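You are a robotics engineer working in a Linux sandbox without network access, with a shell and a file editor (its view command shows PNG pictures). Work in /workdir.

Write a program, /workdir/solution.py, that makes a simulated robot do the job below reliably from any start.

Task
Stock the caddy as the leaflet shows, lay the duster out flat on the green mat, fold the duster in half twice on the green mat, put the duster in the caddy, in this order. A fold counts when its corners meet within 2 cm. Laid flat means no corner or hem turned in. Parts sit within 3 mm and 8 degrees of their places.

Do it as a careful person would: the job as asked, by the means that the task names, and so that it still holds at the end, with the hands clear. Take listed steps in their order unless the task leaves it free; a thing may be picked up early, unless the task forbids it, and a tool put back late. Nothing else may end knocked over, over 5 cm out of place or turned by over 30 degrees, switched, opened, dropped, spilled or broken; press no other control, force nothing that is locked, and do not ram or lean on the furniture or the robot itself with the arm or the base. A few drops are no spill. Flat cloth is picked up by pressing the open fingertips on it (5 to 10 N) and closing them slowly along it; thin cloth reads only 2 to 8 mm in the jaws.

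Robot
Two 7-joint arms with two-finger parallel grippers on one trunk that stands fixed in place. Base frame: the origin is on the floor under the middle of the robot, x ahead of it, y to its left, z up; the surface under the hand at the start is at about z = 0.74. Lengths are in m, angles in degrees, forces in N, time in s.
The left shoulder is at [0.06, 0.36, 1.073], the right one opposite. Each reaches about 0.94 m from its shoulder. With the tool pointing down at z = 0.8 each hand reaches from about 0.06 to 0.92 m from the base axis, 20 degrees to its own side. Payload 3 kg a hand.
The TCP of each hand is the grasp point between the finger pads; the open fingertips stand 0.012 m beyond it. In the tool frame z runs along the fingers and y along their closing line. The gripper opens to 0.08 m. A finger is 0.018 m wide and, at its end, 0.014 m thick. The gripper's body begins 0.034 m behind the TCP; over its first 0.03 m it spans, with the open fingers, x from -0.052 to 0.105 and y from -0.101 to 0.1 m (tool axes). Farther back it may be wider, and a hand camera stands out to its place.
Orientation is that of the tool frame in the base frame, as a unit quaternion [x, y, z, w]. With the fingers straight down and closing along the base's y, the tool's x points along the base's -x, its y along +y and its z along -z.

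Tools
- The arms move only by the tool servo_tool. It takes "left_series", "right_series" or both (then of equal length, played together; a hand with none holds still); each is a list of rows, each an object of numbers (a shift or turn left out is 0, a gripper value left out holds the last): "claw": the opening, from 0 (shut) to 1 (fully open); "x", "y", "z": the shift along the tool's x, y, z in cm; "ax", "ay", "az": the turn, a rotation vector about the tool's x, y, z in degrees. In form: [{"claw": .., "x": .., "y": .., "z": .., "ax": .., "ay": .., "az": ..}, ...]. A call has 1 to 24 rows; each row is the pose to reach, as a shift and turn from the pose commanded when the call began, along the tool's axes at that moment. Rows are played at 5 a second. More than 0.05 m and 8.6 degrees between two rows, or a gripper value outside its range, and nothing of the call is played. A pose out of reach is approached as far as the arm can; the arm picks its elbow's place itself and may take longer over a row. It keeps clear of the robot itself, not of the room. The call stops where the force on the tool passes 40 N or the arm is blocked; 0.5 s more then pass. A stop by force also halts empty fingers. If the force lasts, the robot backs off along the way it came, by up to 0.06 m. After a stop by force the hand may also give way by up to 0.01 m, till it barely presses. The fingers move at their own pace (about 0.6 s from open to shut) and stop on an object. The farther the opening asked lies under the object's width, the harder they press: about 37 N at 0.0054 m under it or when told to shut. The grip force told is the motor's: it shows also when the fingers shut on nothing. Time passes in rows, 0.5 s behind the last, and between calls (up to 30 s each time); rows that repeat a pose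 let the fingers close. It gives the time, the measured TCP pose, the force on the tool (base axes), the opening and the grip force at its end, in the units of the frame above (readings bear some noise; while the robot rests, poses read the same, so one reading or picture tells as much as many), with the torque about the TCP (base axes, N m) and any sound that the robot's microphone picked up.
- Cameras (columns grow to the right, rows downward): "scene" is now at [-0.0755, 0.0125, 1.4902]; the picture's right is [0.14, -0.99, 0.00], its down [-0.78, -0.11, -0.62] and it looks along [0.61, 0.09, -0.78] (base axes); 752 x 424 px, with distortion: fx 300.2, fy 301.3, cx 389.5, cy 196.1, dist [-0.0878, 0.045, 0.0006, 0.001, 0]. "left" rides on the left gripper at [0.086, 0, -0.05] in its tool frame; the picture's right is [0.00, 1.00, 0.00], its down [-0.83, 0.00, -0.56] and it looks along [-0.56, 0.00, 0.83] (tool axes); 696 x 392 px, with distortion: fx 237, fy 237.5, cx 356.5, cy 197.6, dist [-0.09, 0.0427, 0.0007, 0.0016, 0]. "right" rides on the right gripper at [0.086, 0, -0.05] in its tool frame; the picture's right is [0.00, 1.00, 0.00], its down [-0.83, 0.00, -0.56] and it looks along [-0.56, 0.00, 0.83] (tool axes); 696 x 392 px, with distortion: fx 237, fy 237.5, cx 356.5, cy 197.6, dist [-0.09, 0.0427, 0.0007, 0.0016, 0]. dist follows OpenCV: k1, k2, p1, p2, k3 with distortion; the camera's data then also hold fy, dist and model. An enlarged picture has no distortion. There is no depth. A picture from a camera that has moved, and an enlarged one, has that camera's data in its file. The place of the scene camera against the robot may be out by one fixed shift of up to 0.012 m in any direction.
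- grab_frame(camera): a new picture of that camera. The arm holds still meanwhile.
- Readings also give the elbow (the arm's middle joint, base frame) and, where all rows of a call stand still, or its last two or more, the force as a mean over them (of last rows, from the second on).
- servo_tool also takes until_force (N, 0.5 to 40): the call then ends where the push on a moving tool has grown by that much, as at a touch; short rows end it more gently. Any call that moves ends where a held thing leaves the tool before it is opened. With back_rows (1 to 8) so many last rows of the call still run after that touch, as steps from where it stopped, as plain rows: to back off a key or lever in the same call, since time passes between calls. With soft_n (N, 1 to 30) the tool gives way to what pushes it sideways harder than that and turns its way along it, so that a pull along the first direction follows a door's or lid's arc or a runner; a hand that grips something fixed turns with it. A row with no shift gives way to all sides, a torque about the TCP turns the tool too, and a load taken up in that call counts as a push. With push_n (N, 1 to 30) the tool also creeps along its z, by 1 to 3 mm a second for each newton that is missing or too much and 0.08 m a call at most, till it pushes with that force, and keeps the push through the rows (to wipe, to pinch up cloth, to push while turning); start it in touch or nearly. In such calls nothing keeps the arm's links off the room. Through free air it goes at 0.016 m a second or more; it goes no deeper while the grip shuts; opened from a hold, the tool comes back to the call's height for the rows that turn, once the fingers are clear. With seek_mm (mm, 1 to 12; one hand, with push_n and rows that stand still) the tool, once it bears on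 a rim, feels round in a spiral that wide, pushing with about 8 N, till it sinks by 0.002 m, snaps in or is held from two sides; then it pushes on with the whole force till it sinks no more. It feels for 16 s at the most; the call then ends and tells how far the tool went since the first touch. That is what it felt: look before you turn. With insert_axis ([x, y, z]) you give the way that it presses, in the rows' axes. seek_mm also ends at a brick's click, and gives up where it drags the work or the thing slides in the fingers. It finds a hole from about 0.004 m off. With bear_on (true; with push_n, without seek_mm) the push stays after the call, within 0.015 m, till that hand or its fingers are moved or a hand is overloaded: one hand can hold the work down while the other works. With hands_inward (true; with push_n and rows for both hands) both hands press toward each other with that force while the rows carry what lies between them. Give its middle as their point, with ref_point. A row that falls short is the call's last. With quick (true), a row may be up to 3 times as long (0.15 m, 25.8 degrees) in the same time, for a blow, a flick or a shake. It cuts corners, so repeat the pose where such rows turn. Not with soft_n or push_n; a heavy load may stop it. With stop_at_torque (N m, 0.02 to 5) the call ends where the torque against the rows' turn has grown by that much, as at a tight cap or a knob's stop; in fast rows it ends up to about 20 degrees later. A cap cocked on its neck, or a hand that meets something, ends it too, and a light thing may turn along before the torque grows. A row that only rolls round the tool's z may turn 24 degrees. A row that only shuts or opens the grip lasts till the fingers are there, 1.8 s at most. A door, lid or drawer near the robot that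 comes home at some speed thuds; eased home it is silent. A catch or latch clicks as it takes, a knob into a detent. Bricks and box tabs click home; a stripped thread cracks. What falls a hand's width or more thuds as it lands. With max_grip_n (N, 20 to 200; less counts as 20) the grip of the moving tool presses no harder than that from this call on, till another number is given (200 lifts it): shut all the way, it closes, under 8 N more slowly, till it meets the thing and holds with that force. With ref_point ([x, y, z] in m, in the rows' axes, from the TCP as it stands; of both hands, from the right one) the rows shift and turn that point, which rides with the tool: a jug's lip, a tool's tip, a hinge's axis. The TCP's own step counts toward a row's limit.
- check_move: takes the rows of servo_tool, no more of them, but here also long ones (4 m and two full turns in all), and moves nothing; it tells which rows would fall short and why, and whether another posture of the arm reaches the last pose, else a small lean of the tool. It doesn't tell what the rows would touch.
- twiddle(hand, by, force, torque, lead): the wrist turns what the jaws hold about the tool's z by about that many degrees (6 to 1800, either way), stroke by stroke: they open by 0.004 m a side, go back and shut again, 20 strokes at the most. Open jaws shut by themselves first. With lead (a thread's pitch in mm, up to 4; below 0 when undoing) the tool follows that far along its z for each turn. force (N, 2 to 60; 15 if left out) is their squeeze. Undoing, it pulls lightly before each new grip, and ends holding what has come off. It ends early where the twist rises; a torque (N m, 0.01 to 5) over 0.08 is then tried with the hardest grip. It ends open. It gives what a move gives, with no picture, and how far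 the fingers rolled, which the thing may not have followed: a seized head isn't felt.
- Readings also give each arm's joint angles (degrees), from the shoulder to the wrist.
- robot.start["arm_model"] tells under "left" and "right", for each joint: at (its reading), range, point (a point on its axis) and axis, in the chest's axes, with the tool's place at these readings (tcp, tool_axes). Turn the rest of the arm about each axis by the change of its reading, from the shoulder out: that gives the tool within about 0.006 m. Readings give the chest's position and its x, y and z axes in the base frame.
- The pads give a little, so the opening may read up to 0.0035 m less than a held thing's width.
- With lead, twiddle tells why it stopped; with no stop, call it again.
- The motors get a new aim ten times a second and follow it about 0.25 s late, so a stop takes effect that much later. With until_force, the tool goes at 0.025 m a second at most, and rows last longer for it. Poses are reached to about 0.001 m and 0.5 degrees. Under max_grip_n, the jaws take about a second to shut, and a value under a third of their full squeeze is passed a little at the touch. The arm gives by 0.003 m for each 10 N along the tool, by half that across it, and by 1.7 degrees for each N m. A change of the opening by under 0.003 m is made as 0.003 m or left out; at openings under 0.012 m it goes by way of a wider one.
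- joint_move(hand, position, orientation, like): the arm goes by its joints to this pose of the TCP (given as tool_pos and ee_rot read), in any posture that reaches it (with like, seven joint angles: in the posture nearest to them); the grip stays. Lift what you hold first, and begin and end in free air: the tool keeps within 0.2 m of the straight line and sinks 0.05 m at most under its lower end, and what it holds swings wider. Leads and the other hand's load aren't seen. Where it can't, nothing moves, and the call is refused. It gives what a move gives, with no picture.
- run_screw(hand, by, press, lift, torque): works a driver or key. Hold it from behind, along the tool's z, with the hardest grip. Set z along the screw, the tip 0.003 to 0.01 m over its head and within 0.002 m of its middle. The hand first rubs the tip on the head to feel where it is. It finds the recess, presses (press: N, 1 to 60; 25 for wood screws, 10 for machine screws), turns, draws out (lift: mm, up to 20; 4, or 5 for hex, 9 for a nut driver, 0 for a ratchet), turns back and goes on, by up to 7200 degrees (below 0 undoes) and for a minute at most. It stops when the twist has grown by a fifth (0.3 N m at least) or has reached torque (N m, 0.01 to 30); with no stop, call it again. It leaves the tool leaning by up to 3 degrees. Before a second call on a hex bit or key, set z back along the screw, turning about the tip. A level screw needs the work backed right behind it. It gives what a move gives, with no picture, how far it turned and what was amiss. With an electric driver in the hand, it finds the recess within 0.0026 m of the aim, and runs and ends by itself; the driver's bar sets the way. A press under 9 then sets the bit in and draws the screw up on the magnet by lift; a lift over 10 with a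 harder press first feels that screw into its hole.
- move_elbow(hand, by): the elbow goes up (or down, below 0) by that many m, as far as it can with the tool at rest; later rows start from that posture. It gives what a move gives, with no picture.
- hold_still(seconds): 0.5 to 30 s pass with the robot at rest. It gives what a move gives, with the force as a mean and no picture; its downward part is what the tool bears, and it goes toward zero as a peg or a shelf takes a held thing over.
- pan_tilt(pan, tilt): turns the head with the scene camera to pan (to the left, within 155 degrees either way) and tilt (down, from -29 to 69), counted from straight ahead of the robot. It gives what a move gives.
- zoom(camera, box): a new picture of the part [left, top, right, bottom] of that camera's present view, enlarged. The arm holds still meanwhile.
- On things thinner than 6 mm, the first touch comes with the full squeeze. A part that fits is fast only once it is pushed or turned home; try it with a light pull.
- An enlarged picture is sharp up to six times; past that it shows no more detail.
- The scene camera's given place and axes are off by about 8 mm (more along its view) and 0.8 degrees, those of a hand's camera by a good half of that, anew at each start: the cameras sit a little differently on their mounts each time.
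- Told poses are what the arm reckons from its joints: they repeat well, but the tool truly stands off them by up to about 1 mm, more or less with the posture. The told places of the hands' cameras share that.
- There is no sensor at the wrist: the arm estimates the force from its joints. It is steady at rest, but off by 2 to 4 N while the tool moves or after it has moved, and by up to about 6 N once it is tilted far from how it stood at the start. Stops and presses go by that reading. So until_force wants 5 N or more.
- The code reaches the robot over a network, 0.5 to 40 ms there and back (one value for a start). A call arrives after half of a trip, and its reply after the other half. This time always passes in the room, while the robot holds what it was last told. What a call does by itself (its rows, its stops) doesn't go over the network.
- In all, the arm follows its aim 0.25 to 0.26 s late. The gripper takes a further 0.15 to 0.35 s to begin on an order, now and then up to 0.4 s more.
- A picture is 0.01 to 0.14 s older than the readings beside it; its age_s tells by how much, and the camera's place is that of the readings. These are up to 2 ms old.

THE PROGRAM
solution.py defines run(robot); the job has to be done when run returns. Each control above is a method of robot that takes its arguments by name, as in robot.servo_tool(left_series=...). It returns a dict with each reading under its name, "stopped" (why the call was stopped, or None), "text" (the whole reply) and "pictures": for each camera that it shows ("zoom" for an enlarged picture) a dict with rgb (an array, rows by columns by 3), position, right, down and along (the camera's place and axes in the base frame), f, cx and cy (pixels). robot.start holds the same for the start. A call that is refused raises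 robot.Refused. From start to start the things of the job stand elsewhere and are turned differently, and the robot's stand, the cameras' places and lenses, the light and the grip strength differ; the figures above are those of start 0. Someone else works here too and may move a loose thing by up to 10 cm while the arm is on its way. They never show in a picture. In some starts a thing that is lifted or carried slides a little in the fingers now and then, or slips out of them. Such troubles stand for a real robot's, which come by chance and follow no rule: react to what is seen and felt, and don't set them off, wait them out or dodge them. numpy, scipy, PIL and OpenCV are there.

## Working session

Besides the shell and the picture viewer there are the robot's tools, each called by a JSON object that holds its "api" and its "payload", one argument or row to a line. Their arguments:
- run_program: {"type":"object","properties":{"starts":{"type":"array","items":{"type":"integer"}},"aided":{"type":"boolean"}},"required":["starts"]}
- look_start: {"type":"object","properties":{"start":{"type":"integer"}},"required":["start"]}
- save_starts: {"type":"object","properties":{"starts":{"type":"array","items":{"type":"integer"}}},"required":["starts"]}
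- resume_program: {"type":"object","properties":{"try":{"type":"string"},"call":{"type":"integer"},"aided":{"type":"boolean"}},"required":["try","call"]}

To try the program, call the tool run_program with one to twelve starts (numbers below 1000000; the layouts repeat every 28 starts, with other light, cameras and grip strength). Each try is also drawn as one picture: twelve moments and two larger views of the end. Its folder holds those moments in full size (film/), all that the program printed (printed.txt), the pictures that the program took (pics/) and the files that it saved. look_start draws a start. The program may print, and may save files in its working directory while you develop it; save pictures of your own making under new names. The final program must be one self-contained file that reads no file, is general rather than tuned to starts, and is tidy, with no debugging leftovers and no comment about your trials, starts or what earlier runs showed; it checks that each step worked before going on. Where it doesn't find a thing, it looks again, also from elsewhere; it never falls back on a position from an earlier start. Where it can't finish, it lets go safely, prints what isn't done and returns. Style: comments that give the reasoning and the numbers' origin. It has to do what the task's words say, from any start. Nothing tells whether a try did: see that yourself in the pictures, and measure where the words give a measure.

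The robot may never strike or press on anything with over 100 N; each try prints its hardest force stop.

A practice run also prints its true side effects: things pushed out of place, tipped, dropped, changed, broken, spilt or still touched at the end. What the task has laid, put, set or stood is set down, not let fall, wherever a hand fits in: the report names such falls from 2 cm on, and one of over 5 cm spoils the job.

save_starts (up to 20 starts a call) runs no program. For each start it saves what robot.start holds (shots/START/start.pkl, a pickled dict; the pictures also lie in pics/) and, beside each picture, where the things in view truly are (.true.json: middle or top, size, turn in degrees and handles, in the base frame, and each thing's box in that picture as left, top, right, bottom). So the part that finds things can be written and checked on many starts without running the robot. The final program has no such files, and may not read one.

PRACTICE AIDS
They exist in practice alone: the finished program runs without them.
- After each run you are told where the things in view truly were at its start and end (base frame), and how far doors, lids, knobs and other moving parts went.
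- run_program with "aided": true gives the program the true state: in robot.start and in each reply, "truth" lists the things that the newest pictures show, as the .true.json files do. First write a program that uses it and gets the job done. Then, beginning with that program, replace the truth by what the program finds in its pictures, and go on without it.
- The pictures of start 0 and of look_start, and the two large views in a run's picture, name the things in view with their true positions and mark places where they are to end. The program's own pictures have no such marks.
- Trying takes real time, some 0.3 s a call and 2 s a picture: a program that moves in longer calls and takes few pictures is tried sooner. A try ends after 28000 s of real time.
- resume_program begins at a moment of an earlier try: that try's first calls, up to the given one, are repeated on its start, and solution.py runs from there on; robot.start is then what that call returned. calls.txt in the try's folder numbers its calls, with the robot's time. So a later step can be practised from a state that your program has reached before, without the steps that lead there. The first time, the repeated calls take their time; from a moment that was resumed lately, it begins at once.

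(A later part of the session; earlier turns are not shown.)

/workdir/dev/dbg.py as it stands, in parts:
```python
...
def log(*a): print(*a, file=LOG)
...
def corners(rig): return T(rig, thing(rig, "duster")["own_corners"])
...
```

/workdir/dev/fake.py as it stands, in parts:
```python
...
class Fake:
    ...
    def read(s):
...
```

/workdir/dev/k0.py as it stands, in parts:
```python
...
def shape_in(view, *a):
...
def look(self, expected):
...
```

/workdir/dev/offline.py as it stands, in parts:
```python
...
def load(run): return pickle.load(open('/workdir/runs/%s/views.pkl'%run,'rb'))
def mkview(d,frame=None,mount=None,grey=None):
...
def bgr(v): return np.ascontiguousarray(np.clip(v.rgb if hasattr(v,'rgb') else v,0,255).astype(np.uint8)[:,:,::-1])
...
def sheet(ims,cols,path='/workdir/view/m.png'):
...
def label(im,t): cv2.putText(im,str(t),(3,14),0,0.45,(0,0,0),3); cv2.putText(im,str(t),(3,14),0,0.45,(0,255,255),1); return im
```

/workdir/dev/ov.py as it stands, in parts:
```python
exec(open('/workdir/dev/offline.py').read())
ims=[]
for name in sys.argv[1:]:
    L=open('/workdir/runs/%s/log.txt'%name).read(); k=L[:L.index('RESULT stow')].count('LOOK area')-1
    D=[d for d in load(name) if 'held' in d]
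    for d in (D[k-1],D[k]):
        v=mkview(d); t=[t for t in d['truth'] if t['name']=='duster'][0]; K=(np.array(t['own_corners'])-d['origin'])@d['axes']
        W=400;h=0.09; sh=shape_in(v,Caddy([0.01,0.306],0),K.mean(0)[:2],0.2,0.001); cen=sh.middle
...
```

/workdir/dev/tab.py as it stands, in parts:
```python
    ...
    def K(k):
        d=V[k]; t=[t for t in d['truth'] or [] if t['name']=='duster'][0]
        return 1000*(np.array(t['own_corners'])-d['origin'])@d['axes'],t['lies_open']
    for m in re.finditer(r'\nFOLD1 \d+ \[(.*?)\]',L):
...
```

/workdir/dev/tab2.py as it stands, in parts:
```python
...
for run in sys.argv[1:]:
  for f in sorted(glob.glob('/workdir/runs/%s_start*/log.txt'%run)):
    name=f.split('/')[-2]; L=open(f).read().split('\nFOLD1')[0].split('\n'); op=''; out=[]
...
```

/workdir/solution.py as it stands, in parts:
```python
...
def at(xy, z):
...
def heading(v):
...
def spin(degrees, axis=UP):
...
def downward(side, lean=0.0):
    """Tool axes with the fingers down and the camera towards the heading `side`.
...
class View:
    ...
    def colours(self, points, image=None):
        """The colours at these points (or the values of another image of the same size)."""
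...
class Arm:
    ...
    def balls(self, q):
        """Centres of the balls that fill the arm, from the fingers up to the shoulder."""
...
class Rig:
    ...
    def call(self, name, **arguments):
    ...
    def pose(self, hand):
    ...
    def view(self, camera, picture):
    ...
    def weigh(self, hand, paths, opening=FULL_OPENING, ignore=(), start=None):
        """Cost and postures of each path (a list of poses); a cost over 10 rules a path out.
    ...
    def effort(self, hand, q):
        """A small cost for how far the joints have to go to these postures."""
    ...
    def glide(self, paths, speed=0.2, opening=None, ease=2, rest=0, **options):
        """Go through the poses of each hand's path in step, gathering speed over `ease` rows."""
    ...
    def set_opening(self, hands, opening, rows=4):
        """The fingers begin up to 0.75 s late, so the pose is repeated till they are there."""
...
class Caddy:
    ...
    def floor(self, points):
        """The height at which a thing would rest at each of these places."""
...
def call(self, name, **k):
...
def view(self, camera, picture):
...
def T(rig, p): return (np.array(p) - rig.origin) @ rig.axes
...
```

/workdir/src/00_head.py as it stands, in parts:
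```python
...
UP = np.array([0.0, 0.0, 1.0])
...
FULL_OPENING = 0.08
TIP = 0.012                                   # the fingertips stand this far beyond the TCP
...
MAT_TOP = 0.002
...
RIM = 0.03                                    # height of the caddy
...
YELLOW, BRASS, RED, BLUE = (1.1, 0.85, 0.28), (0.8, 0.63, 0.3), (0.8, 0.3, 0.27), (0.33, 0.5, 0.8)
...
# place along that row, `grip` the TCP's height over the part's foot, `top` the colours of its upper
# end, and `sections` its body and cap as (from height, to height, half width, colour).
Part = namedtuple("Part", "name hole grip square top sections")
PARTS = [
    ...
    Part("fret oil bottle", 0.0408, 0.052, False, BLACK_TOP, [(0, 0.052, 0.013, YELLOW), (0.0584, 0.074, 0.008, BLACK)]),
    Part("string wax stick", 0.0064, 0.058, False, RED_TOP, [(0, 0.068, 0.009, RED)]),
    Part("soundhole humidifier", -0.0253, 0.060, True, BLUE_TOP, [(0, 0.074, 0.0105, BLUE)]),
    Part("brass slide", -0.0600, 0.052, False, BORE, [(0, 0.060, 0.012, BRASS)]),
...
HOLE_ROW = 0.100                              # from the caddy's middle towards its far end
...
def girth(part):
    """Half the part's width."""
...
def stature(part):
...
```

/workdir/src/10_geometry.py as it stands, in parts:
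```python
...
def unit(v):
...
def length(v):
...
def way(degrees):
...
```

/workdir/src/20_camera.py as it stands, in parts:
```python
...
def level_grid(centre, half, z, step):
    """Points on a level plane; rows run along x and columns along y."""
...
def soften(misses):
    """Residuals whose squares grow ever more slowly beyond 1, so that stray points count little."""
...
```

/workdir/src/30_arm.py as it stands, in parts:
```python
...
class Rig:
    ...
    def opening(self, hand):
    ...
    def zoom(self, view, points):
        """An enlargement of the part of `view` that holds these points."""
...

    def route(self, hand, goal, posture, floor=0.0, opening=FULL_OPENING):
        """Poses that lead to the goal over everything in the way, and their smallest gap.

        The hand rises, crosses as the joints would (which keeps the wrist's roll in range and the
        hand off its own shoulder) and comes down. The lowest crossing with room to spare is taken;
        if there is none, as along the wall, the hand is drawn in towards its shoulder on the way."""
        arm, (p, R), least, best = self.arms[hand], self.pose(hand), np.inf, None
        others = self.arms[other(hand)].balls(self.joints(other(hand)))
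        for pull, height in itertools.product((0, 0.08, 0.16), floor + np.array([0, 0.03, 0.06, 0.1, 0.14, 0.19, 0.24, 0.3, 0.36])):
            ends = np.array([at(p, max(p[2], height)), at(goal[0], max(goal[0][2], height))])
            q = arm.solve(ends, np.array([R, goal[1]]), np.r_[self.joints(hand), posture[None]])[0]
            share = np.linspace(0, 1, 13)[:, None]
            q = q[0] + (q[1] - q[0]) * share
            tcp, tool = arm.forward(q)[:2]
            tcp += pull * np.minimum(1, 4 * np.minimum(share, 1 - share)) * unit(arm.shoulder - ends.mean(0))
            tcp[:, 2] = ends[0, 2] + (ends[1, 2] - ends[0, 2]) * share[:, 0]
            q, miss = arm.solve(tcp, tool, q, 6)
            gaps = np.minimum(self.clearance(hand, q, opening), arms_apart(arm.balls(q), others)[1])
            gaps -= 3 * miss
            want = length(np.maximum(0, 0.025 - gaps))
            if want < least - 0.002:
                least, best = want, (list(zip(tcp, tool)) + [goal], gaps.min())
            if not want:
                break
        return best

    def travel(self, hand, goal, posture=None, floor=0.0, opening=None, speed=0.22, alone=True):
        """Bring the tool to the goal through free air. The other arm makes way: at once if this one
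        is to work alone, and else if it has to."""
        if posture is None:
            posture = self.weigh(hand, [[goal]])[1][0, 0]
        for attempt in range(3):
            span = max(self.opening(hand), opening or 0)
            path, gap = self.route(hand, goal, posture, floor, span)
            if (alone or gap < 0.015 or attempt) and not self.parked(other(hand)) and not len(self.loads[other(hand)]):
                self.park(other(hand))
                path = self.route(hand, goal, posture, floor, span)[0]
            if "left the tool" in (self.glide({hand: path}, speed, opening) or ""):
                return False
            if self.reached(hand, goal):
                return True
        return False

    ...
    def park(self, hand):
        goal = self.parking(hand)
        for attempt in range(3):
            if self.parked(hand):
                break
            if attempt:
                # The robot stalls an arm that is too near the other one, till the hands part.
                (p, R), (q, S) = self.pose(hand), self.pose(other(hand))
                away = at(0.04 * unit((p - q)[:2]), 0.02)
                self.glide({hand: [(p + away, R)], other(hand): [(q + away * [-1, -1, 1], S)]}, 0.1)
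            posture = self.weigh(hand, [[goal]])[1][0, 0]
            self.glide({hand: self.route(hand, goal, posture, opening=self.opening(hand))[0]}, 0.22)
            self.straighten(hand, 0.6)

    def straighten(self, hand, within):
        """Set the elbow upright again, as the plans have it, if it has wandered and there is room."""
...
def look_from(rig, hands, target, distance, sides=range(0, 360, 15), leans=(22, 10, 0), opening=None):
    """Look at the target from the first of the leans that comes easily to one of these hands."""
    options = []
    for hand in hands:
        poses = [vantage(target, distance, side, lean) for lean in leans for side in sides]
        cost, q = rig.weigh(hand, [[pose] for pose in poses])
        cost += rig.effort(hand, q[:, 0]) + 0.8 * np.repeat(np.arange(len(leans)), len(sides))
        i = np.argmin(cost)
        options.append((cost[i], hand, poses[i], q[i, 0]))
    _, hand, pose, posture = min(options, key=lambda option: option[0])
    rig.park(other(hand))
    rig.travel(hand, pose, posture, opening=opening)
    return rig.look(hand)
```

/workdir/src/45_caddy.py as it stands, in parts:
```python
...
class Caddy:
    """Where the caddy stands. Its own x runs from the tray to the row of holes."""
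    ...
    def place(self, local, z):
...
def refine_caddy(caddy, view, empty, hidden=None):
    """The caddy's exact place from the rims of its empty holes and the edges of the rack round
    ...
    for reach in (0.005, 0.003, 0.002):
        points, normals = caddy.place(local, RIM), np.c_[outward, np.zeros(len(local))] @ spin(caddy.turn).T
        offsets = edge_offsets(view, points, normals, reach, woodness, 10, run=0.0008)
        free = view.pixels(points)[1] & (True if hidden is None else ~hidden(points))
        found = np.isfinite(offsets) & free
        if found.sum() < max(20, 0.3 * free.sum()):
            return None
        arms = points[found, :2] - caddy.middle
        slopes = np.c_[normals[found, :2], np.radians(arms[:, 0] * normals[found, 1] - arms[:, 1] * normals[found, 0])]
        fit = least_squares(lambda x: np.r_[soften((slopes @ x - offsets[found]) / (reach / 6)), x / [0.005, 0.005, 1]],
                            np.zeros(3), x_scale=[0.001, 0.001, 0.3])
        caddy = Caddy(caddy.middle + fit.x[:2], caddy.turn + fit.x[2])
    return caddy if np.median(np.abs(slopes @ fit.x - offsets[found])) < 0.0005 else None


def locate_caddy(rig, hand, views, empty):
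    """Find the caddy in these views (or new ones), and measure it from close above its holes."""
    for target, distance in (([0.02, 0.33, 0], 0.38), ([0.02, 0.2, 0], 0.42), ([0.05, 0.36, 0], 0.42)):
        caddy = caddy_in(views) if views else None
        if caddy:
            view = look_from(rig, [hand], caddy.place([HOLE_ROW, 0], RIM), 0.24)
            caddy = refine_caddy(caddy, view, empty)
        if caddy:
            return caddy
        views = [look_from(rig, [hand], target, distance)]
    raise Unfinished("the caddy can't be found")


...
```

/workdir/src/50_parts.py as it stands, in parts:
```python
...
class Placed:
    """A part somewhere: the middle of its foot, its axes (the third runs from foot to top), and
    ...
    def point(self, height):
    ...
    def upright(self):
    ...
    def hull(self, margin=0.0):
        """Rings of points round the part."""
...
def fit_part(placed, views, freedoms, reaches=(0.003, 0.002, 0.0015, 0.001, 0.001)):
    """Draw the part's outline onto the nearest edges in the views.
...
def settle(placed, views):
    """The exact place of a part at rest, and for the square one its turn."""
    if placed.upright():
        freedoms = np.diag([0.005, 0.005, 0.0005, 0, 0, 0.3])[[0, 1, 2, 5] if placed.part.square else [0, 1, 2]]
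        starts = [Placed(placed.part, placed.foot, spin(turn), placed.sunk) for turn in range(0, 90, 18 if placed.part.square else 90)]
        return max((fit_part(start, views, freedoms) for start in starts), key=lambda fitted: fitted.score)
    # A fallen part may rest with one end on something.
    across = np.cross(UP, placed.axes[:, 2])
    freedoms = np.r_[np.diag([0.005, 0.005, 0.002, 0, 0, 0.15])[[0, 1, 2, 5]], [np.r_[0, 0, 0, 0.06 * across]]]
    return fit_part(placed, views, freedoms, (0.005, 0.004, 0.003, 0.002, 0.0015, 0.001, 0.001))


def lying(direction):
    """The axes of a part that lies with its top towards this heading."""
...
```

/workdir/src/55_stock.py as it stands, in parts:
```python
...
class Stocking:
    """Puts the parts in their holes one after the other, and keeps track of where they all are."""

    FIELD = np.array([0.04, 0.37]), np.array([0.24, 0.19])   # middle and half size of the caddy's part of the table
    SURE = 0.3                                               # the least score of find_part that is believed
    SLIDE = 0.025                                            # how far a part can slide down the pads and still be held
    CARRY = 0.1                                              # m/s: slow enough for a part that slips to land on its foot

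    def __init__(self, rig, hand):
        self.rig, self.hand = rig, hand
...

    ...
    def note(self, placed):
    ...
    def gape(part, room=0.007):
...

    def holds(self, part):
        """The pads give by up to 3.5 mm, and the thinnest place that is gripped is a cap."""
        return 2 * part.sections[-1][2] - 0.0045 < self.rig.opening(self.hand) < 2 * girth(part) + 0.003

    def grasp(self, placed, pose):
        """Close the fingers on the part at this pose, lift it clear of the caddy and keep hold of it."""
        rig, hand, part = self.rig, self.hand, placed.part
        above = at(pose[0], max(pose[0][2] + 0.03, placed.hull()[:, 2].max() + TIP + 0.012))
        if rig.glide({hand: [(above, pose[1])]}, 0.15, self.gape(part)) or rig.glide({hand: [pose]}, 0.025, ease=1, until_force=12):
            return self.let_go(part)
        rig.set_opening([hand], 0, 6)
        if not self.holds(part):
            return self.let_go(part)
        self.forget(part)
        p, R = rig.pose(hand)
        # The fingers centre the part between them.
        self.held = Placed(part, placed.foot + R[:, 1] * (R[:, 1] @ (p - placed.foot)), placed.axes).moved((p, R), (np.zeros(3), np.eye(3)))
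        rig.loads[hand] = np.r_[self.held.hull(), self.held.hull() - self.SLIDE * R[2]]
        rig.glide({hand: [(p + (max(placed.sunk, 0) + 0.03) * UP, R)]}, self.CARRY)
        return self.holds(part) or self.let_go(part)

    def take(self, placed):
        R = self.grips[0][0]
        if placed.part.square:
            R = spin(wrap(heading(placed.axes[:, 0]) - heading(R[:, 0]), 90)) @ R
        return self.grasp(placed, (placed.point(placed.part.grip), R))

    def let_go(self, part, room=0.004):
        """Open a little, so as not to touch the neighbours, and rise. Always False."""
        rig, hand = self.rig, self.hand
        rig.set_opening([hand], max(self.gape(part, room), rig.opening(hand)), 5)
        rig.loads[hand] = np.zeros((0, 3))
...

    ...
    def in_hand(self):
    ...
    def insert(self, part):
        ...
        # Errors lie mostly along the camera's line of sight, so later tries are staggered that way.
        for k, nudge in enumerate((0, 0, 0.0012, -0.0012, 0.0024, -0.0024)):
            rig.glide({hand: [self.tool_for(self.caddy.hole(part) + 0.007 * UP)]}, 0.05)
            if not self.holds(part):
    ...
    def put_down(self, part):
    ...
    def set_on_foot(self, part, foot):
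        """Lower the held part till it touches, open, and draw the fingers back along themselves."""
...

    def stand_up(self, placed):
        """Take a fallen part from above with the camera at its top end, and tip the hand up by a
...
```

View /workdir/view/m.png

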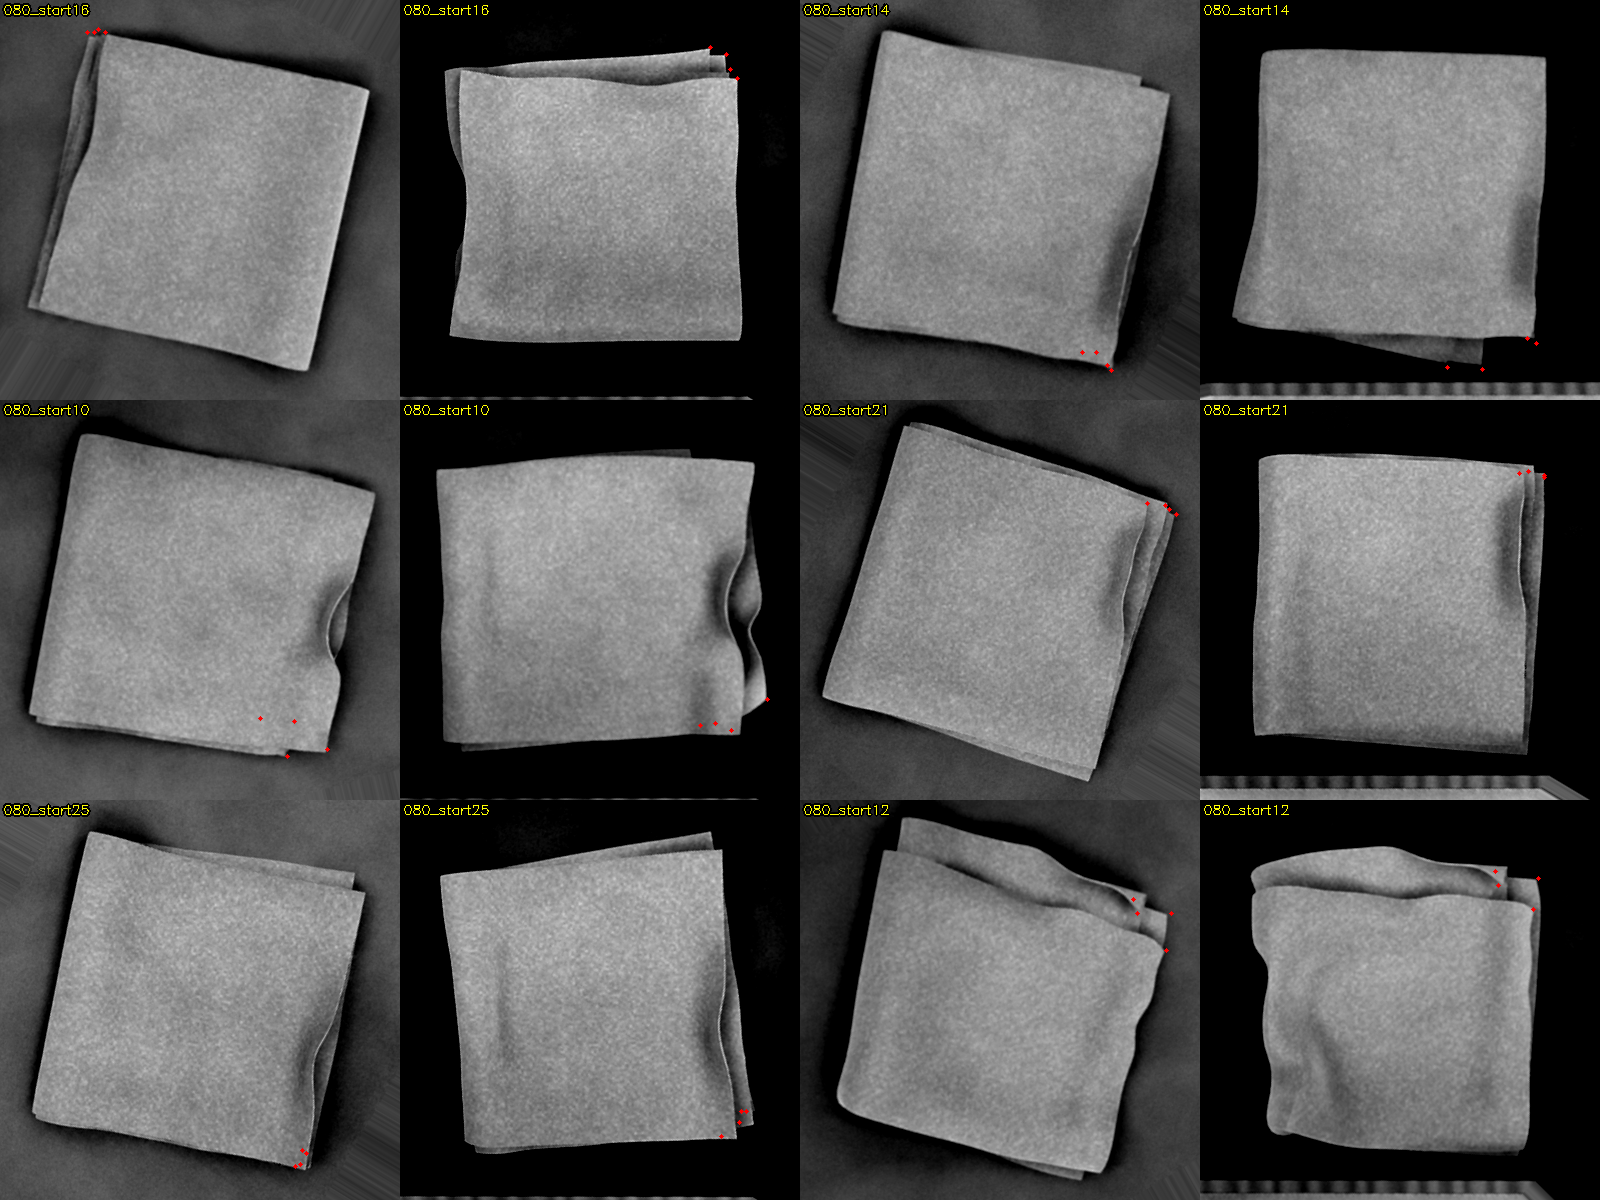

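```bash
cd /workdir && cat > dev/cz.py <<'EOF'
exec(open('/workdir/dev/offline.py').read())
import re,glob
for f in sorted(sum([glob.glob('/workdir/runs/%s_start*'%r) for r in sys.argv[1:]],[])):
    name=f.split('/')[-1]; L=open(f+'/log.txt').read()
    if '\nFLAT' not in L: continue
    k=L[:L.index('\nFLAT')].count('LOOK area')-1
    d=[d for d in load(name) if 'held' in d][k]; v=mkview(d)
    t=[t for t in d['truth'] if t['name']=='duster'][0]; K=(np.array(t['own_corners'])-d['origin'])@d['axes']
    sh=shape_in(v,Caddy([0.01,0.306],0),K.mean(0)[:2],0.2,0.001); out=[]
    for i,kk in enumerate(K):
        j=np.argmin(np.linalg.norm(sh.corners-kk[:2],axis=1)); c=sh.corners[j]; o=unit(c-sh.middle)
        h=d['held']; hd='H' if h is not None and np.linalg.norm(h-c,axis=1).min()<0.08 else ' '
        out.append('%s in%3d z%2d s%2d'%(hd,1000*(c-kk[:2])@o,1000*kk[2],1000*sh.shortfalls[j]))
    m=re.findall(r'(?:skim|fold2\+skim) gap (\d+) \((\d+)\)',L)
    print('%-12s'%name,t['lies_open'],' |'.join(out),'diag %3d'%(1000*(length(sh.corners[0]-sh.corners[2])-length(sh.corners[1]-sh.corners[3]))),m[:1])
EOF
python3 dev/cz.py 075 079 080; grep -h "^real" runs/080_start*/log.txt | tr '\n' ' '; for s in 16 21; do grep -o "cpu [0-9.]*" runs/080_start$s/log.txt | awk '{s+=$2} END{print s}'; done
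```

```text
075_start0   0.96 H in  4 z15 s 4 |H in 14 z19 s 7 |  in  3 z 6 s 1 |  in 11 z 3 s10 diag  -5 [('17', '13')]
075_start1   0.96   in  1 z 5 s 0 |H in  9 z18 s 5 |H in -2 z 7 s 4 |  in  3 z 3 s 4 diag   3 [('50', '50')]
075_start11  0.98 H in  0 z11 s 1 |H in  7 z16 s 3 |  in  0 z 9 s 2 |  in 10 z 9 s 8 diag   1 [('16', '8')]
075_start14  0.98   in  0 z 3 s 1 |H in  4 z 6 s 3 |H in  1 z 5 s 2 |  in 10 z15 s 6 diag  12 [('18', '8')]
075_start15  0.97   in -2 z 3 s 0 |H in  5 z 8 s 4 |H in  2 z 5 s 2 |  in  3 z 4 s 5 diag   2 [('75', '75')]
075_start2   0.97   in  4 z 3 s 6 |H in  6 z 5 s 6 |H in  5 z18 s 3 |  in 16 z22 s 7 diag   5 [('28', '24')]
075_start20  0.96   in  3 z 8 s 3 |H in  6 z 6 s 6 |H in  4 z 9 s 1 |  in  3 z 8 s 3 diag  13 [('23', '22')]
075_start23  0.96   in  0 z 3 s 3 |  in  8 z 3 s 7 |H in 11 z18 s 5 |H in  3 z19 s 0 diag  -8 [('21', '8')]
075_start7   0.97   in  2 z 7 s 2 |H in  6 z 9 s 4 |H in  4 z19 s 2 |  in  4 z10 s 4 diag   0 []
075_start9   0.95 H in  8 z19 s 3 |H in 15 z19 s 8 |  in  9 z 6 s 9 |  in 14 z15 s 8 diag  -4 [('22', '20')]
079_start0   0.97   in -1 z 3 s 1 |  in  6 z 5 s 6 |H in  1 z13 s 0 |H in 11 z15 s 7 diag  12 [('12', '9')]
079_start11  1.0 H in  4 z 5 s 4 |H in  2 z10 s 1 |  in  2 z 4 s 2 |  in 11 z10 s 8 diag   1 [('14', '14')]
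079_start14  0.98 H in  0 z 3 s 2 |  in  4 z10 s 3 |  in  3 z 9 s 1 |H in  6 z 3 s 7 diag   3 [('23', '16')]
079_start15  0.96   in -4 z11 s 3 |H in 13 z23 s 7 |H in -1 z 3 s 3 |  in 13 z 3 s 8 diag   2 [('12', '11')]
079_start2   0.98 H in -1 z 4 s 0 |H in 11 z17 s 7 |  in  5 z 7 s 3 |  in 10 z20 s 7 diag -16 [('30', '22')]
079_start20  0.99   in  2 z 3 s 3 |H in  5 z10 s 2 |H in  4 z13 s 4 |  in 11 z 3 s 9 diag   6 [('12', '12')]
079_start23  0.98   in  4 z 3 s 4 |  in  0 z 4 s 1 |H in  2 z14 s 5 |H in  6 z15 s 1 diag  -2 [('15', '14')]
079_start3   0.98   in -1 z 3 s 0 |H in  7 z10 s 4 |H in  0 z 9 s 2 |  in  5 z14 s 3 diag -10 [('17', '11')]
079_start5   0.96 H in  0 z 5 s 2 |H in  4 z12 s 1 |  in  5 z11 s 4 |  in  0 z 3 s 2 diag  -2 [('18', '10')]
079_start7   0.97 H in  3 z 8 s 2 |H in  5 z12 s 3 |  in  1 z 7 s 1 |  in  5 z 8 s 4 diag  -2 [('21', '18')]
079_start9   0.97 H in  0 z10 s 1 |H in  0 z 5 s 0 |  in  8 z11 s 6 |  in  7 z14 s 4 diag   1 [('24', '16')]
080_start10  0.98   in  3 z 6 s 2 |H in 10 z19 s 4 |H in -2 z 3 s 0 |  in  5 z13 s 2 diag   0 [('36', '34')]
080_start12  0.97 H in  5 z 5 s 5 |H in 15 z 3 s 5 |  in  4 z 3 s 4 |  in  0 z 4 s 0 diag -12 [('23', '20')]
080_start14  0.97 H in  5 z 3 s 7 |H in 11 z24 s 7 |  in  4 z 5 s 4 |  in  0 z 3 s 1 diag   3 [('14', '14')]
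080_start16  0.98 H in -2 z 3 s 0 |H in  9 z17 s 5 |  in  2 z 3 s 1 |  in  2 z 3 s 2 diag -13 [('10', '8')]
080_start21  0.97 H in  0 z13 s 1 |H in  3 z 3 s 4 |  in  0 z 3 s 1 |  in  8 z11 s 4 diag  19 [('17', '12')]
080_start25  0.95   in  0 z 3 s 1 |  in  5 z13 s 1 |H in  1 z15 s 0 |H in  9 z 8 s 7 diag -10 [('18', '7')]
080_start8   0.96 H in  6 z 8 s 6 |H in  7 z10 s 2 |  in  8 z11 s 5 |  in -2 z 6 s 0 diag -23 [('195', '195')]
real 1753 real 1600 real 1592 real 1439 real 1241 real 1783 real 1383 real 1696 real 1469 real 1729 real 1800 real 1825 14.9
16.7
```

```bash
cd /workdir && cp -r src src_bak_080 && python3 - <<'EOF'
import re
def sub(path, old, new, count=1):
    s = open(path).read(); assert s.count(old) >= 1, (path, old); open(path, "w").write(s.replace(old, new, count))

# 1. caddy fit
sub("src/45_caddy.py", """        slopes = np.c_[normals[found, :2], np.radians(arms[:, 0] * normals[found, 1] - arms[:, 1] * normals[found, 0])]
        fit = least_squares(lambda x: np.r_[soften((slopes @ x - offsets[found]) / (reach / 6)), x / [0.005, 0.005, 1]],
                            np.zeros(3), x_scale=[0.001, 0.001, 0.3])
""", """        # The unknowns: shift, turn, and by how much blur makes the wood look wider all round.
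        slopes = np.c_[normals[found, :2], np.radians(arms[:, 0] * normals[found, 1] - arms[:, 1] * normals[found, 0]), np.ones(len(arms))]
        fit = least_squares(lambda x: np.r_[soften((slopes @ x - offsets[found]) / (reach / 6)), x / [0.005, 0.005, 1, 0.0005]],
                            np.zeros(4), x_scale=[0.001, 0.001, 0.3, 0.001])
""")
sub("src/45_caddy.py", "offsets[found])) < 0.0005 else None", "offsets[found])) < 0.0006 else None")
sub("src/45_caddy.py", """            caddy = refine_caddy(caddy, view, empty)
""", """            rack = caddy.place(level_grid([HOLE_ROW, 0], [0.06, 0.12], 0, 0.06)[..., :2], RIM)
            caddy = refine_caddy(caddy, rig.zoom(view, rack), empty)
""")
# 3. elbow
sub("src/30_arm.py", """    rig.travel(hand, pose, posture, opening=opening)
    return rig.look(hand)""", """    rig.travel(hand, pose, posture, opening=opening)
    rig.straighten(hand, 0.6)
    return rig.look(hand)""")
# 4. low routes with a load
sub("src/30_arm.py", """        if there is none, as along the wall, the hand is drawn in towards its shoulder on the way.\"\"\"
""", """        if there is none, as along the wall, the hand is drawn in towards its shoulder on the way.
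        With a load, which may slip, it keeps low rather than straight, and makes do with less room.\"\"\"
""")
sub("src/30_arm.py", """        for pull, height in itertools.product((0, 0.08, 0.16), floor + np.array([0, 0.03, 0.06, 0.1, 0.14, 0.19, 0.24, 0.3, 0.36])):
""", """        ways, room = itertools.product((0, 0.08, 0.16), (0, 0.03, 0.06, 0.1, 0.14, 0.19, 0.24, 0.3, 0.36)), 0.025
        if len(self.loads[hand]):
            ways, room = ((pull, height) for height in np.arange(0.1, 0.27, 0.02) for pull in (0, 0.03, 0.07, 0.12)), 0.008
        for pull, height in ways:
""")
sub("src/30_arm.py", "want = length(np.maximum(0, 0.025 - gaps))", "want = length(np.maximum(0, room - gaps))")
sub("src/30_arm.py", "def route(self, hand, goal, posture, floor=0.0, opening=FULL_OPENING):", "def route(self, hand, goal, posture, opening):")
sub("src/30_arm.py", "def travel(self, hand, goal, posture=None, floor=0.0, opening=None", "def travel(self, hand, goal, posture=None, opening=None")
sub("src/30_arm.py", "self.route(hand, goal, posture, floor, span)", "self.route(hand, goal, posture, span)", 2)
sub("src/30_arm.py", "self.route(hand, goal, posture, opening=self.opening(hand))", "self.route(hand, goal, posture, self.opening(hand))")
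EOF
grep -n "floor" src/30_arm.py; grep -n "travel(" src/*.py dev/dbg.py dev/k0.py dev/s5.py dev/w1.py | cut -c1-170
python3 - <<'EOF'
exec(open('/workdir/dev/offline.py').read())
import glob
ims=[]
for run in ['080_start16','080_start21']:
    for d in load(run):
        if d['tag'] in ('approach string wax stick','approach soundhole humidifier','measure soundhole humidifier','measure string wax stick') and 'dist' not in d['picture'] or (d['tag'].startswith('approach s') and not np.any(d['picture'].get('dist',[0]))):
            im=bgr(d['picture']['rgb']); s=380/max(im.shape[:2]); ims.append(label(cv2.resize(im,None,fx=s,fy=s),d['tag']))
print(len(ims)); sheet(ims[:8],4)
EOF
```

```text
src/30_arm.py:266:    def travel(self, hand, goal, posture=None, opening=None, speed=0.22, alone=True):
src/30_arm.py:345:    rig.travel(hand, pose, posture, opening=opening)
src/40_table.py:97:            rig.travel(hand, pose, posture, opening=FULL_OPENING)
src/55_stock.py:143:                rig.travel(self.hand, (placed.point(stature(part)) - 0.05 * R[:, 2], R), posture, opening=self.gape(part))
src/55_stock.py:234:            rig.travel(hand, (self.caddy.hole(part) + (self.SLIDE + 0.005) * UP - R @ self.held.foot, R), posture, speed=self.CARRY)
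src/55_stock.py:292:        rig.travel(hand, (p + 0.03 * UP, R), speed=self.CARRY)
src/55_stock.py:324:        rig.travel(hand, (pose[0] + 0.06 * UP, pose[1]), q[best, 0], opening=self.gape(part))
src/55_stock.py:334:        rig.travel(hand, paths[best][0], q[best, 0], speed=self.CARRY)
src/65_duster.py:227:                rig.travel(hand, goal, posture, opening=grip.opening, alone=len(grips) == 1)
src/65_duster.py:370:        if costs[best] > self.LIMIT or not rig.travel(hand, path[0], posture, opening=opening):
13
```

View /workdir/view/m.png

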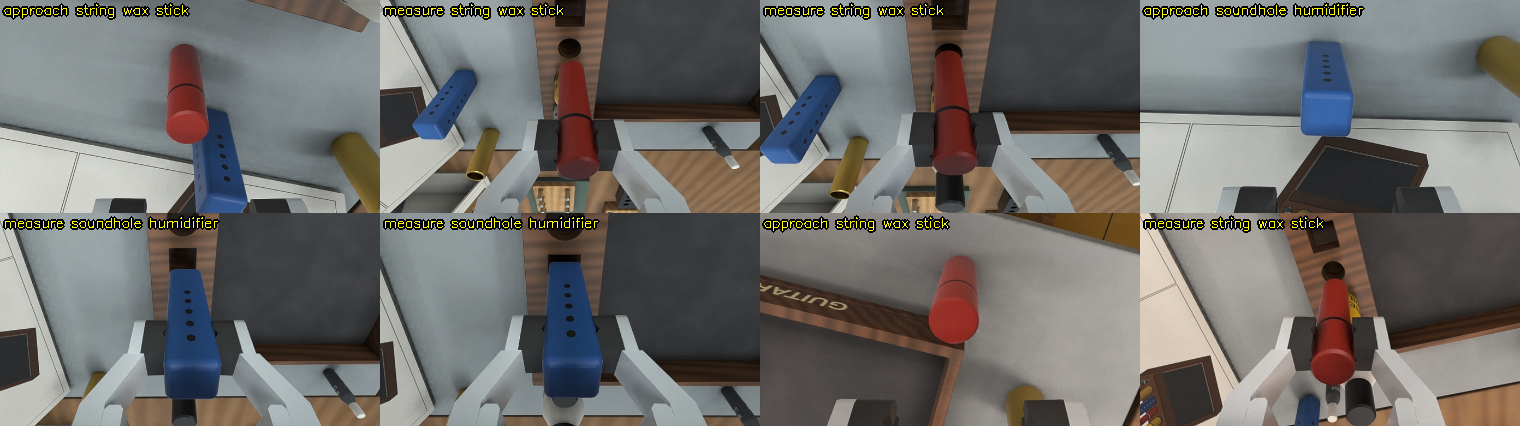

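```bash
cd /workdir && python3 - <<'EOF'
def sub(path, old, new, count=1):
    s = open(path).read(); assert s.count(old) >= 1, (path, old); open(path, "w").write(s.replace(old, new, count))

sub("src/00_head.py", """# end, and `sections` its body and cap as (from height, to height, half width, colour).
Part = namedtuple("Part", "name hole grip square top sections")""", """# end, and `sections` its body and cap as (from height, to height, half width, colour). Two parts have
# no cap to tell their top by, but a dark `mark` at that height.
Part = namedtuple("Part", "name hole grip square top sections mark", defaults=(None,))""")
sub("src/00_head.py", "[(0, 0.068, 0.009, RED)]),", "[(0, 0.068, 0.009, RED)], 0.047),")
sub("src/00_head.py", "[(0, 0.074, 0.0105, BLUE)]),", "[(0, 0.074, 0.0105, BLUE)], 0.058),")

sub("src/50_parts.py", '''    return fit_part(placed, views, freedoms, (0.005, 0.004, 0.003, 0.002, 0.0015, 0.001, 0.001))
''', '''    return right_way_round(fit_part(placed, views, freedoms, (0.005, 0.004, 0.003, 0.002, 0.0015, 0.001, 0.001)), views[0])


def right_way_round(placed, view):
    """The fallen part as it is or end for end, whichever has its mark on the darker spot."""
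    part = placed.part
    if part.mark is None:
        return placed
    turned = Placed(part, placed.point(stature(part)), spin(180, placed.axes[:, 0]) @ placed.axes)
    turned.score = placed.score
    window = level_grid([0, 0], [0.002, 0.005], 0, 0.0005)[..., [2, 0, 1]] + [0, 0, part.mark]
    darkest = [view.colours(each.foot + window @ each.axes.T + girth(part) * UP)[0].sum(-1).min() for each in (placed, turned)]
    return (placed, turned)[np.argmin(darkest)]
''')

p = "src/55_stock.py"
sub(p, '''    def holds(self, part):
        """The pads give by up to 3.5 mm, and the thinnest place that is gripped is a cap."""
        return 2 * part.sections[-1][2] - 0.0045 < self.rig.opening(self.hand) < 2 * girth(part) + 0.003

    def grasp(self, placed, pose):
        """Close the fingers on the part at this pose, lift it clear of the caddy and keep hold of it."""
        rig, hand, part = self.rig, self.hand, placed.part
        above = at(pose[0], max(pose[0][2] + 0.03, placed.hull()[:, 2].max() + TIP + 0.012))
        if rig.glide({hand: [(above, pose[1])]}, 0.15, self.gape(part)) or rig.glide({hand: [pose]}, 0.025, ease=1, until_force=12):
            return self.let_go(part)
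        rig.set_opening([hand], 0, 6)
        if not self.holds(part):
            return self.let_go(part)
''', '''    def holds(self, part):
        """The pads give by up to 3.5 mm, and the thinnest place that is gripped is a cap."""
        return self.rig.opening(self.hand) > 2 * part.sections[-1][2] - 0.0045

    def grasp(self, placed, pose, width):
        """Close the fingers on the part at this pose, lift it clear of the caddy and keep hold of it."""
        rig, hand, part = self.rig, self.hand, placed.part
        above = at(pose[0], max(pose[0][2] + 0.03, placed.hull()[:, 2].max() + TIP + 0.012))
        if rig.glide({hand: [(above, pose[1])]}, 0.15, width + 0.014) or rig.glide({hand: [pose]}, 0.025, ease=1, until_force=12):
            return self.let_go(part)
        rig.set_opening([hand], 0, 6)
        if not self.holds(part) or rig.opening(hand) > width + 0.003:
            return self.let_go(part)
''')
sub(p, "return self.grasp(placed, (placed.point(placed.part.grip), R))", "return self.grasp(placed, (placed.point(placed.part.grip), R), 2 * girth(placed.part))")
sub(p, "rig.set_opening([hand], max(self.gape(part, room), rig.opening(hand)), 5)",
       "rig.set_opening([hand], min(max(self.gape(part, room), rig.opening(hand) + 0.005), FULL_OPENING), 5)")
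sub(p, '''        for k, nudge in enumerate((0, 0, 0.0012, -0.0012, 0.0024, -0.0024)):
''', '''        for nudge in (0, 0, 0.002, -0.002):
''')
sub(p, '''            if not self.holds(part):
                return self.let_go(part)
            depth = RIM - self.in_hand().foot[2]
            if depth > 0.019:
                self.let_go(part)
                return True
            if depth < 0.005:
                # It stands on the rim, which tells how high its foot is in the hand.
                self.held.foot += rig.pose(hand)[1].T @ (0.7 * depth * UP)
            p, R = rig.pose(hand)
            rig.glide({hand: [(p + (depth + 0.004) * UP, R)]}, 0.05)
        self.put_down(part)
        return False
''', '''            if self.holds(part) and self.depth() < self.HOME:
                down = rig.pose(hand)[1].T @ -UP
                if self.depth() < 0.005:
                    # It stands on the rim, which tells how high its foot is in the hand.
                    self.held.foot -= 0.7 * self.depth() * down
                rig.call("servo_tool", **{hand + "_series": [{}] * 2}, push_n=8, seek_mm=3, insert_axis=down.tolist())
            if not self.holds(part) or self.depth() >= self.HOME:
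                done = self.holds(part)
                self.let_go(part)
                return done
            p, R = rig.pose(hand)
            rig.glide({hand: [(p + (self.depth() + 0.004) * UP, R)]}, 0.05)
        self.put_down(part)
        return False

    def depth(self):
        return RIM - self.in_hand().foot[2]
''')
sub(p, '''    CARRY = 0.1  ''', '''    HOME = 0.019                                             # a part that is this deep in its hole drops the rest of the way
    CARRY = 0.1  ''')

s = open(p).read()
s = s[:s.index("    def stand_up(self, placed):")] + '''    def pick_up(self, placed):
        """Take a fallen part from above. If there is room, the fingers close across it and point a
        little towards its foot, with the camera at its top end: then it can be stood up. If not, as
        by a wall, any grip across it or from end to end will do."""
        rig, part, options = self.rig, placed.part, []
        side, lowest = heading(placed.axes[:, 2]), self.caddy.floor(placed.point(stature(part) / 2)) + 0.0165
        for share, lean, off in itertools.product((0.8, 0.65, 0.95, 0.45, 0.25), (-15, -22, -8, 5, 18, 30), (0, 180)):
            direct = share > 0.6 and lean < 0 and not off
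            options.append((placed.point(share * part.sections[0][1]), downward(side + off, lean), 2 * girth(part), 4 * (not direct)))
        if stature(part) < FULL_OPENING - 0.005:
            for aside, lean, off in itertools.product((0, -0.005, 0.005), (0, -15, 15, -28, 28), (-90, 90)):
                options.append((placed.point(stature(part) / 2) + at(aside * way(side + 90), 0), downward(side + off, lean), stature(part), 5))
        ignore = [(part.name, i) for i in range(len(part.sections))] + ["left bench"]
        paths = [[(at(p, max(p[2], lowest)) + rise * UP, R) for rise in (0.06, 0.02, 0)] for p, R, _, _ in options]
        costs, postures = np.zeros(len(options)), np.zeros((len(options), 3, 7))
        for width in {option[2] for option in options}:
            mine = [i for i, option in enumerate(options) if option[2] == width]
            costs[mine], postures[mine] = rig.weigh(self.hand, [paths[i] for i in mine], min(width + 0.014, FULL_OPENING), ignore)
        best = np.argmin(costs + [option[3] for option in options] + 20 * (costs > 9) + 0.01 * np.arange(len(costs)))
        rig.travel(self.hand, paths[best][0], postures[best, 0], opening=options[best][2] + 0.014)
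        return self.grasp(placed, paths[best][-1], options[best][2])

    def stand_up(self, placed):
        """Tip the hand up by a quarter turn, till it points nearly level and the part is upright. A part
        that can't be gripped for that is laid on the mat first, where there is room all round."""
        rig, hand, part, arm = self.rig, self.hand, placed.part, self.rig.arms[self.hand]
        if not self.pick_up(placed):
            return False
        # In the tool's frame, where the part's top has to be for that.
        tipped = self.held.axes[0, 2] > 0.9 and self.held.axes[2, 2] > 0.1 and rig.opening(hand) < self.gape(part)
        p, R = rig.pose(hand)
        spots = list(itertools.product((-0.09, 0, 0.09), (0.08, -0.02), range(0, 360, 20)))
        paths = []
        for x, y, turn in spots:
            turns = [spin(turn) @ R @ spin(tip, [0, 1, 0]) for tip in ((0, 30, 60, 90) if tipped else (0,))]
            lowest = (self.held.hull() @ turns[-1].T)[:, 2].min()
            paths.append([(np.array([x, y, 0.13]), S) for S in turns] + [(np.array([x, y, MAT_TOP - lowest]), turns[-1])])
        cost, q = rig.weigh(hand, paths, self.gape(part, 0.015))
        cost += 300 * np.maximum(0, 0.015 - (arm.balls(q[:, -1])[:, 8:, 2] - arm.RADII[8:]).min(1))
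        best = np.argmin(cost + rig.effort(hand, q[:, 0]))
        path = paths[best]
        rig.travel(hand, path[0], q[best, 0], speed=self.CARRY)
        if not self.holds(part):
            return self.let_go(part)
        rig.glide({hand: path[:-1] + [(path[-1][0] + 0.012 * UP, path[-1][1])]}, self.CARRY)
        if tipped:
            return self.set_on_foot(part, at(self.in_hand().foot, MAT_TOP))
        rig.glide({hand: [(path[-1][0] - 0.004 * UP, path[-1][1])]}, 0.012, ease=1, until_force=5)
        self.note(self.in_hand())
        self.let_go(part)
        return True
'''
open(p, "w").write(s)
EOF
python3 - <<'EOF'
import sys; sys.path.insert(0,'/tmp')
import runpy,subprocess,numpy as np
subprocess.run(['/workdir/mk.sh'])
g=runpy.run_path('/workdir/solution.py'); globals().update(g)
R=downward(30,-15); print((R@spin(90,[0,1,0])).round(2)); print(downward(30,75).round(2))
a=lying(30)[:,2]; print(R.T@a)
EOF
cat dev/t21.py dev/t50.py
```

```text
UNDEFINED top side
UNDEFINED top x
UNDEFINED top y
built 2186 lines; run
[[ 0.22  0.5   0.84]
 [ 0.13 -0.87  0.48]
 [ 0.97  0.   -0.26]]
[[ 0.22  0.5   0.84]
 [ 0.13 -0.87  0.48]
 [ 0.97  0.   -0.26]]
[ 9.65925826e-01 -7.43708407e-18 -2.58819045e-01]
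exec(open('/workdir/dev/offline.py').read())
import time, fake
def setup(n):
    F=fake.Fake(n,S); rig=Rig(F); rig.set_frame(*truth_frame(n)); keep_out(rig); rig.solids.pop('unseen')
    s=Stocking(rig,'left'); s.seated=list(PARTS); s.set_caddy(Caddy([0.01,0.306],0)); return F,rig,s
if __name__=='__main__':
  for n in map(int,sys.argv[1:]):
    F,rig,s=setup(n); print('layout',n,[rig.arms[h].shoulder.round(2) for h in HANDS])
    xs=np.arange(-0.16,0.25,0.04); ys=np.arange(0.16,-0.17,-0.04)
    for z in (0.0175,0.30):
      for side in (90,0):
        print(' z',z,'side',side,'(closing along %s)'%('x' if side==90 else 'y'),' left | right ; cols x',xs.round(2))
        for y in ys:
            row=''
            for h in HANDS:
                c=np.min([rig.weigh(h,[[(np.array([x,y,z]),downward(side+f))] for x in xs],0.04)[0] for f in (0,180)],0)
                row+=' '.join('%3d'%min(99,v) for v in c)+'   | '
            print('  y %5.2f '%y,row)
src=open('/workdir/dev/t20.py').read().split("for n in map")[0]; exec(src)
import pickle
os.chdir('/tmp')
for n in map(int,sys.argv[1:]):
    F,rig,s=setup2(n); d=Duster(rig,s); rig.n=0; d.has_cloth=lambda h: True; s.follow_caddy=lambda: None
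    K=np.array([[-1,-1],[1,-1],[1,1],[-1,1]])
    if hasattr(S,'LAST'): S.LAST.update(im=np.zeros((300,300,3),np.uint8),K=np.random.rand(4,3))
    S.thing=lambda *a: dict(own_corners=np.random.rand(4,3),lies_open=1,top_z=1)
    def look(e):
        c=d.creases
        d.shape=poly(K*.1275) if not c else poly(K*[.064,.1275]@np.array([c[0],leftward(c[0])])) if len(c)==1 else poly(K*.064@np.array(c)+([-.03,.31] if e[1]>.2 else 0))
    d.look=look; d.run(); print(n,'done',F.t,F.short[:3])
```

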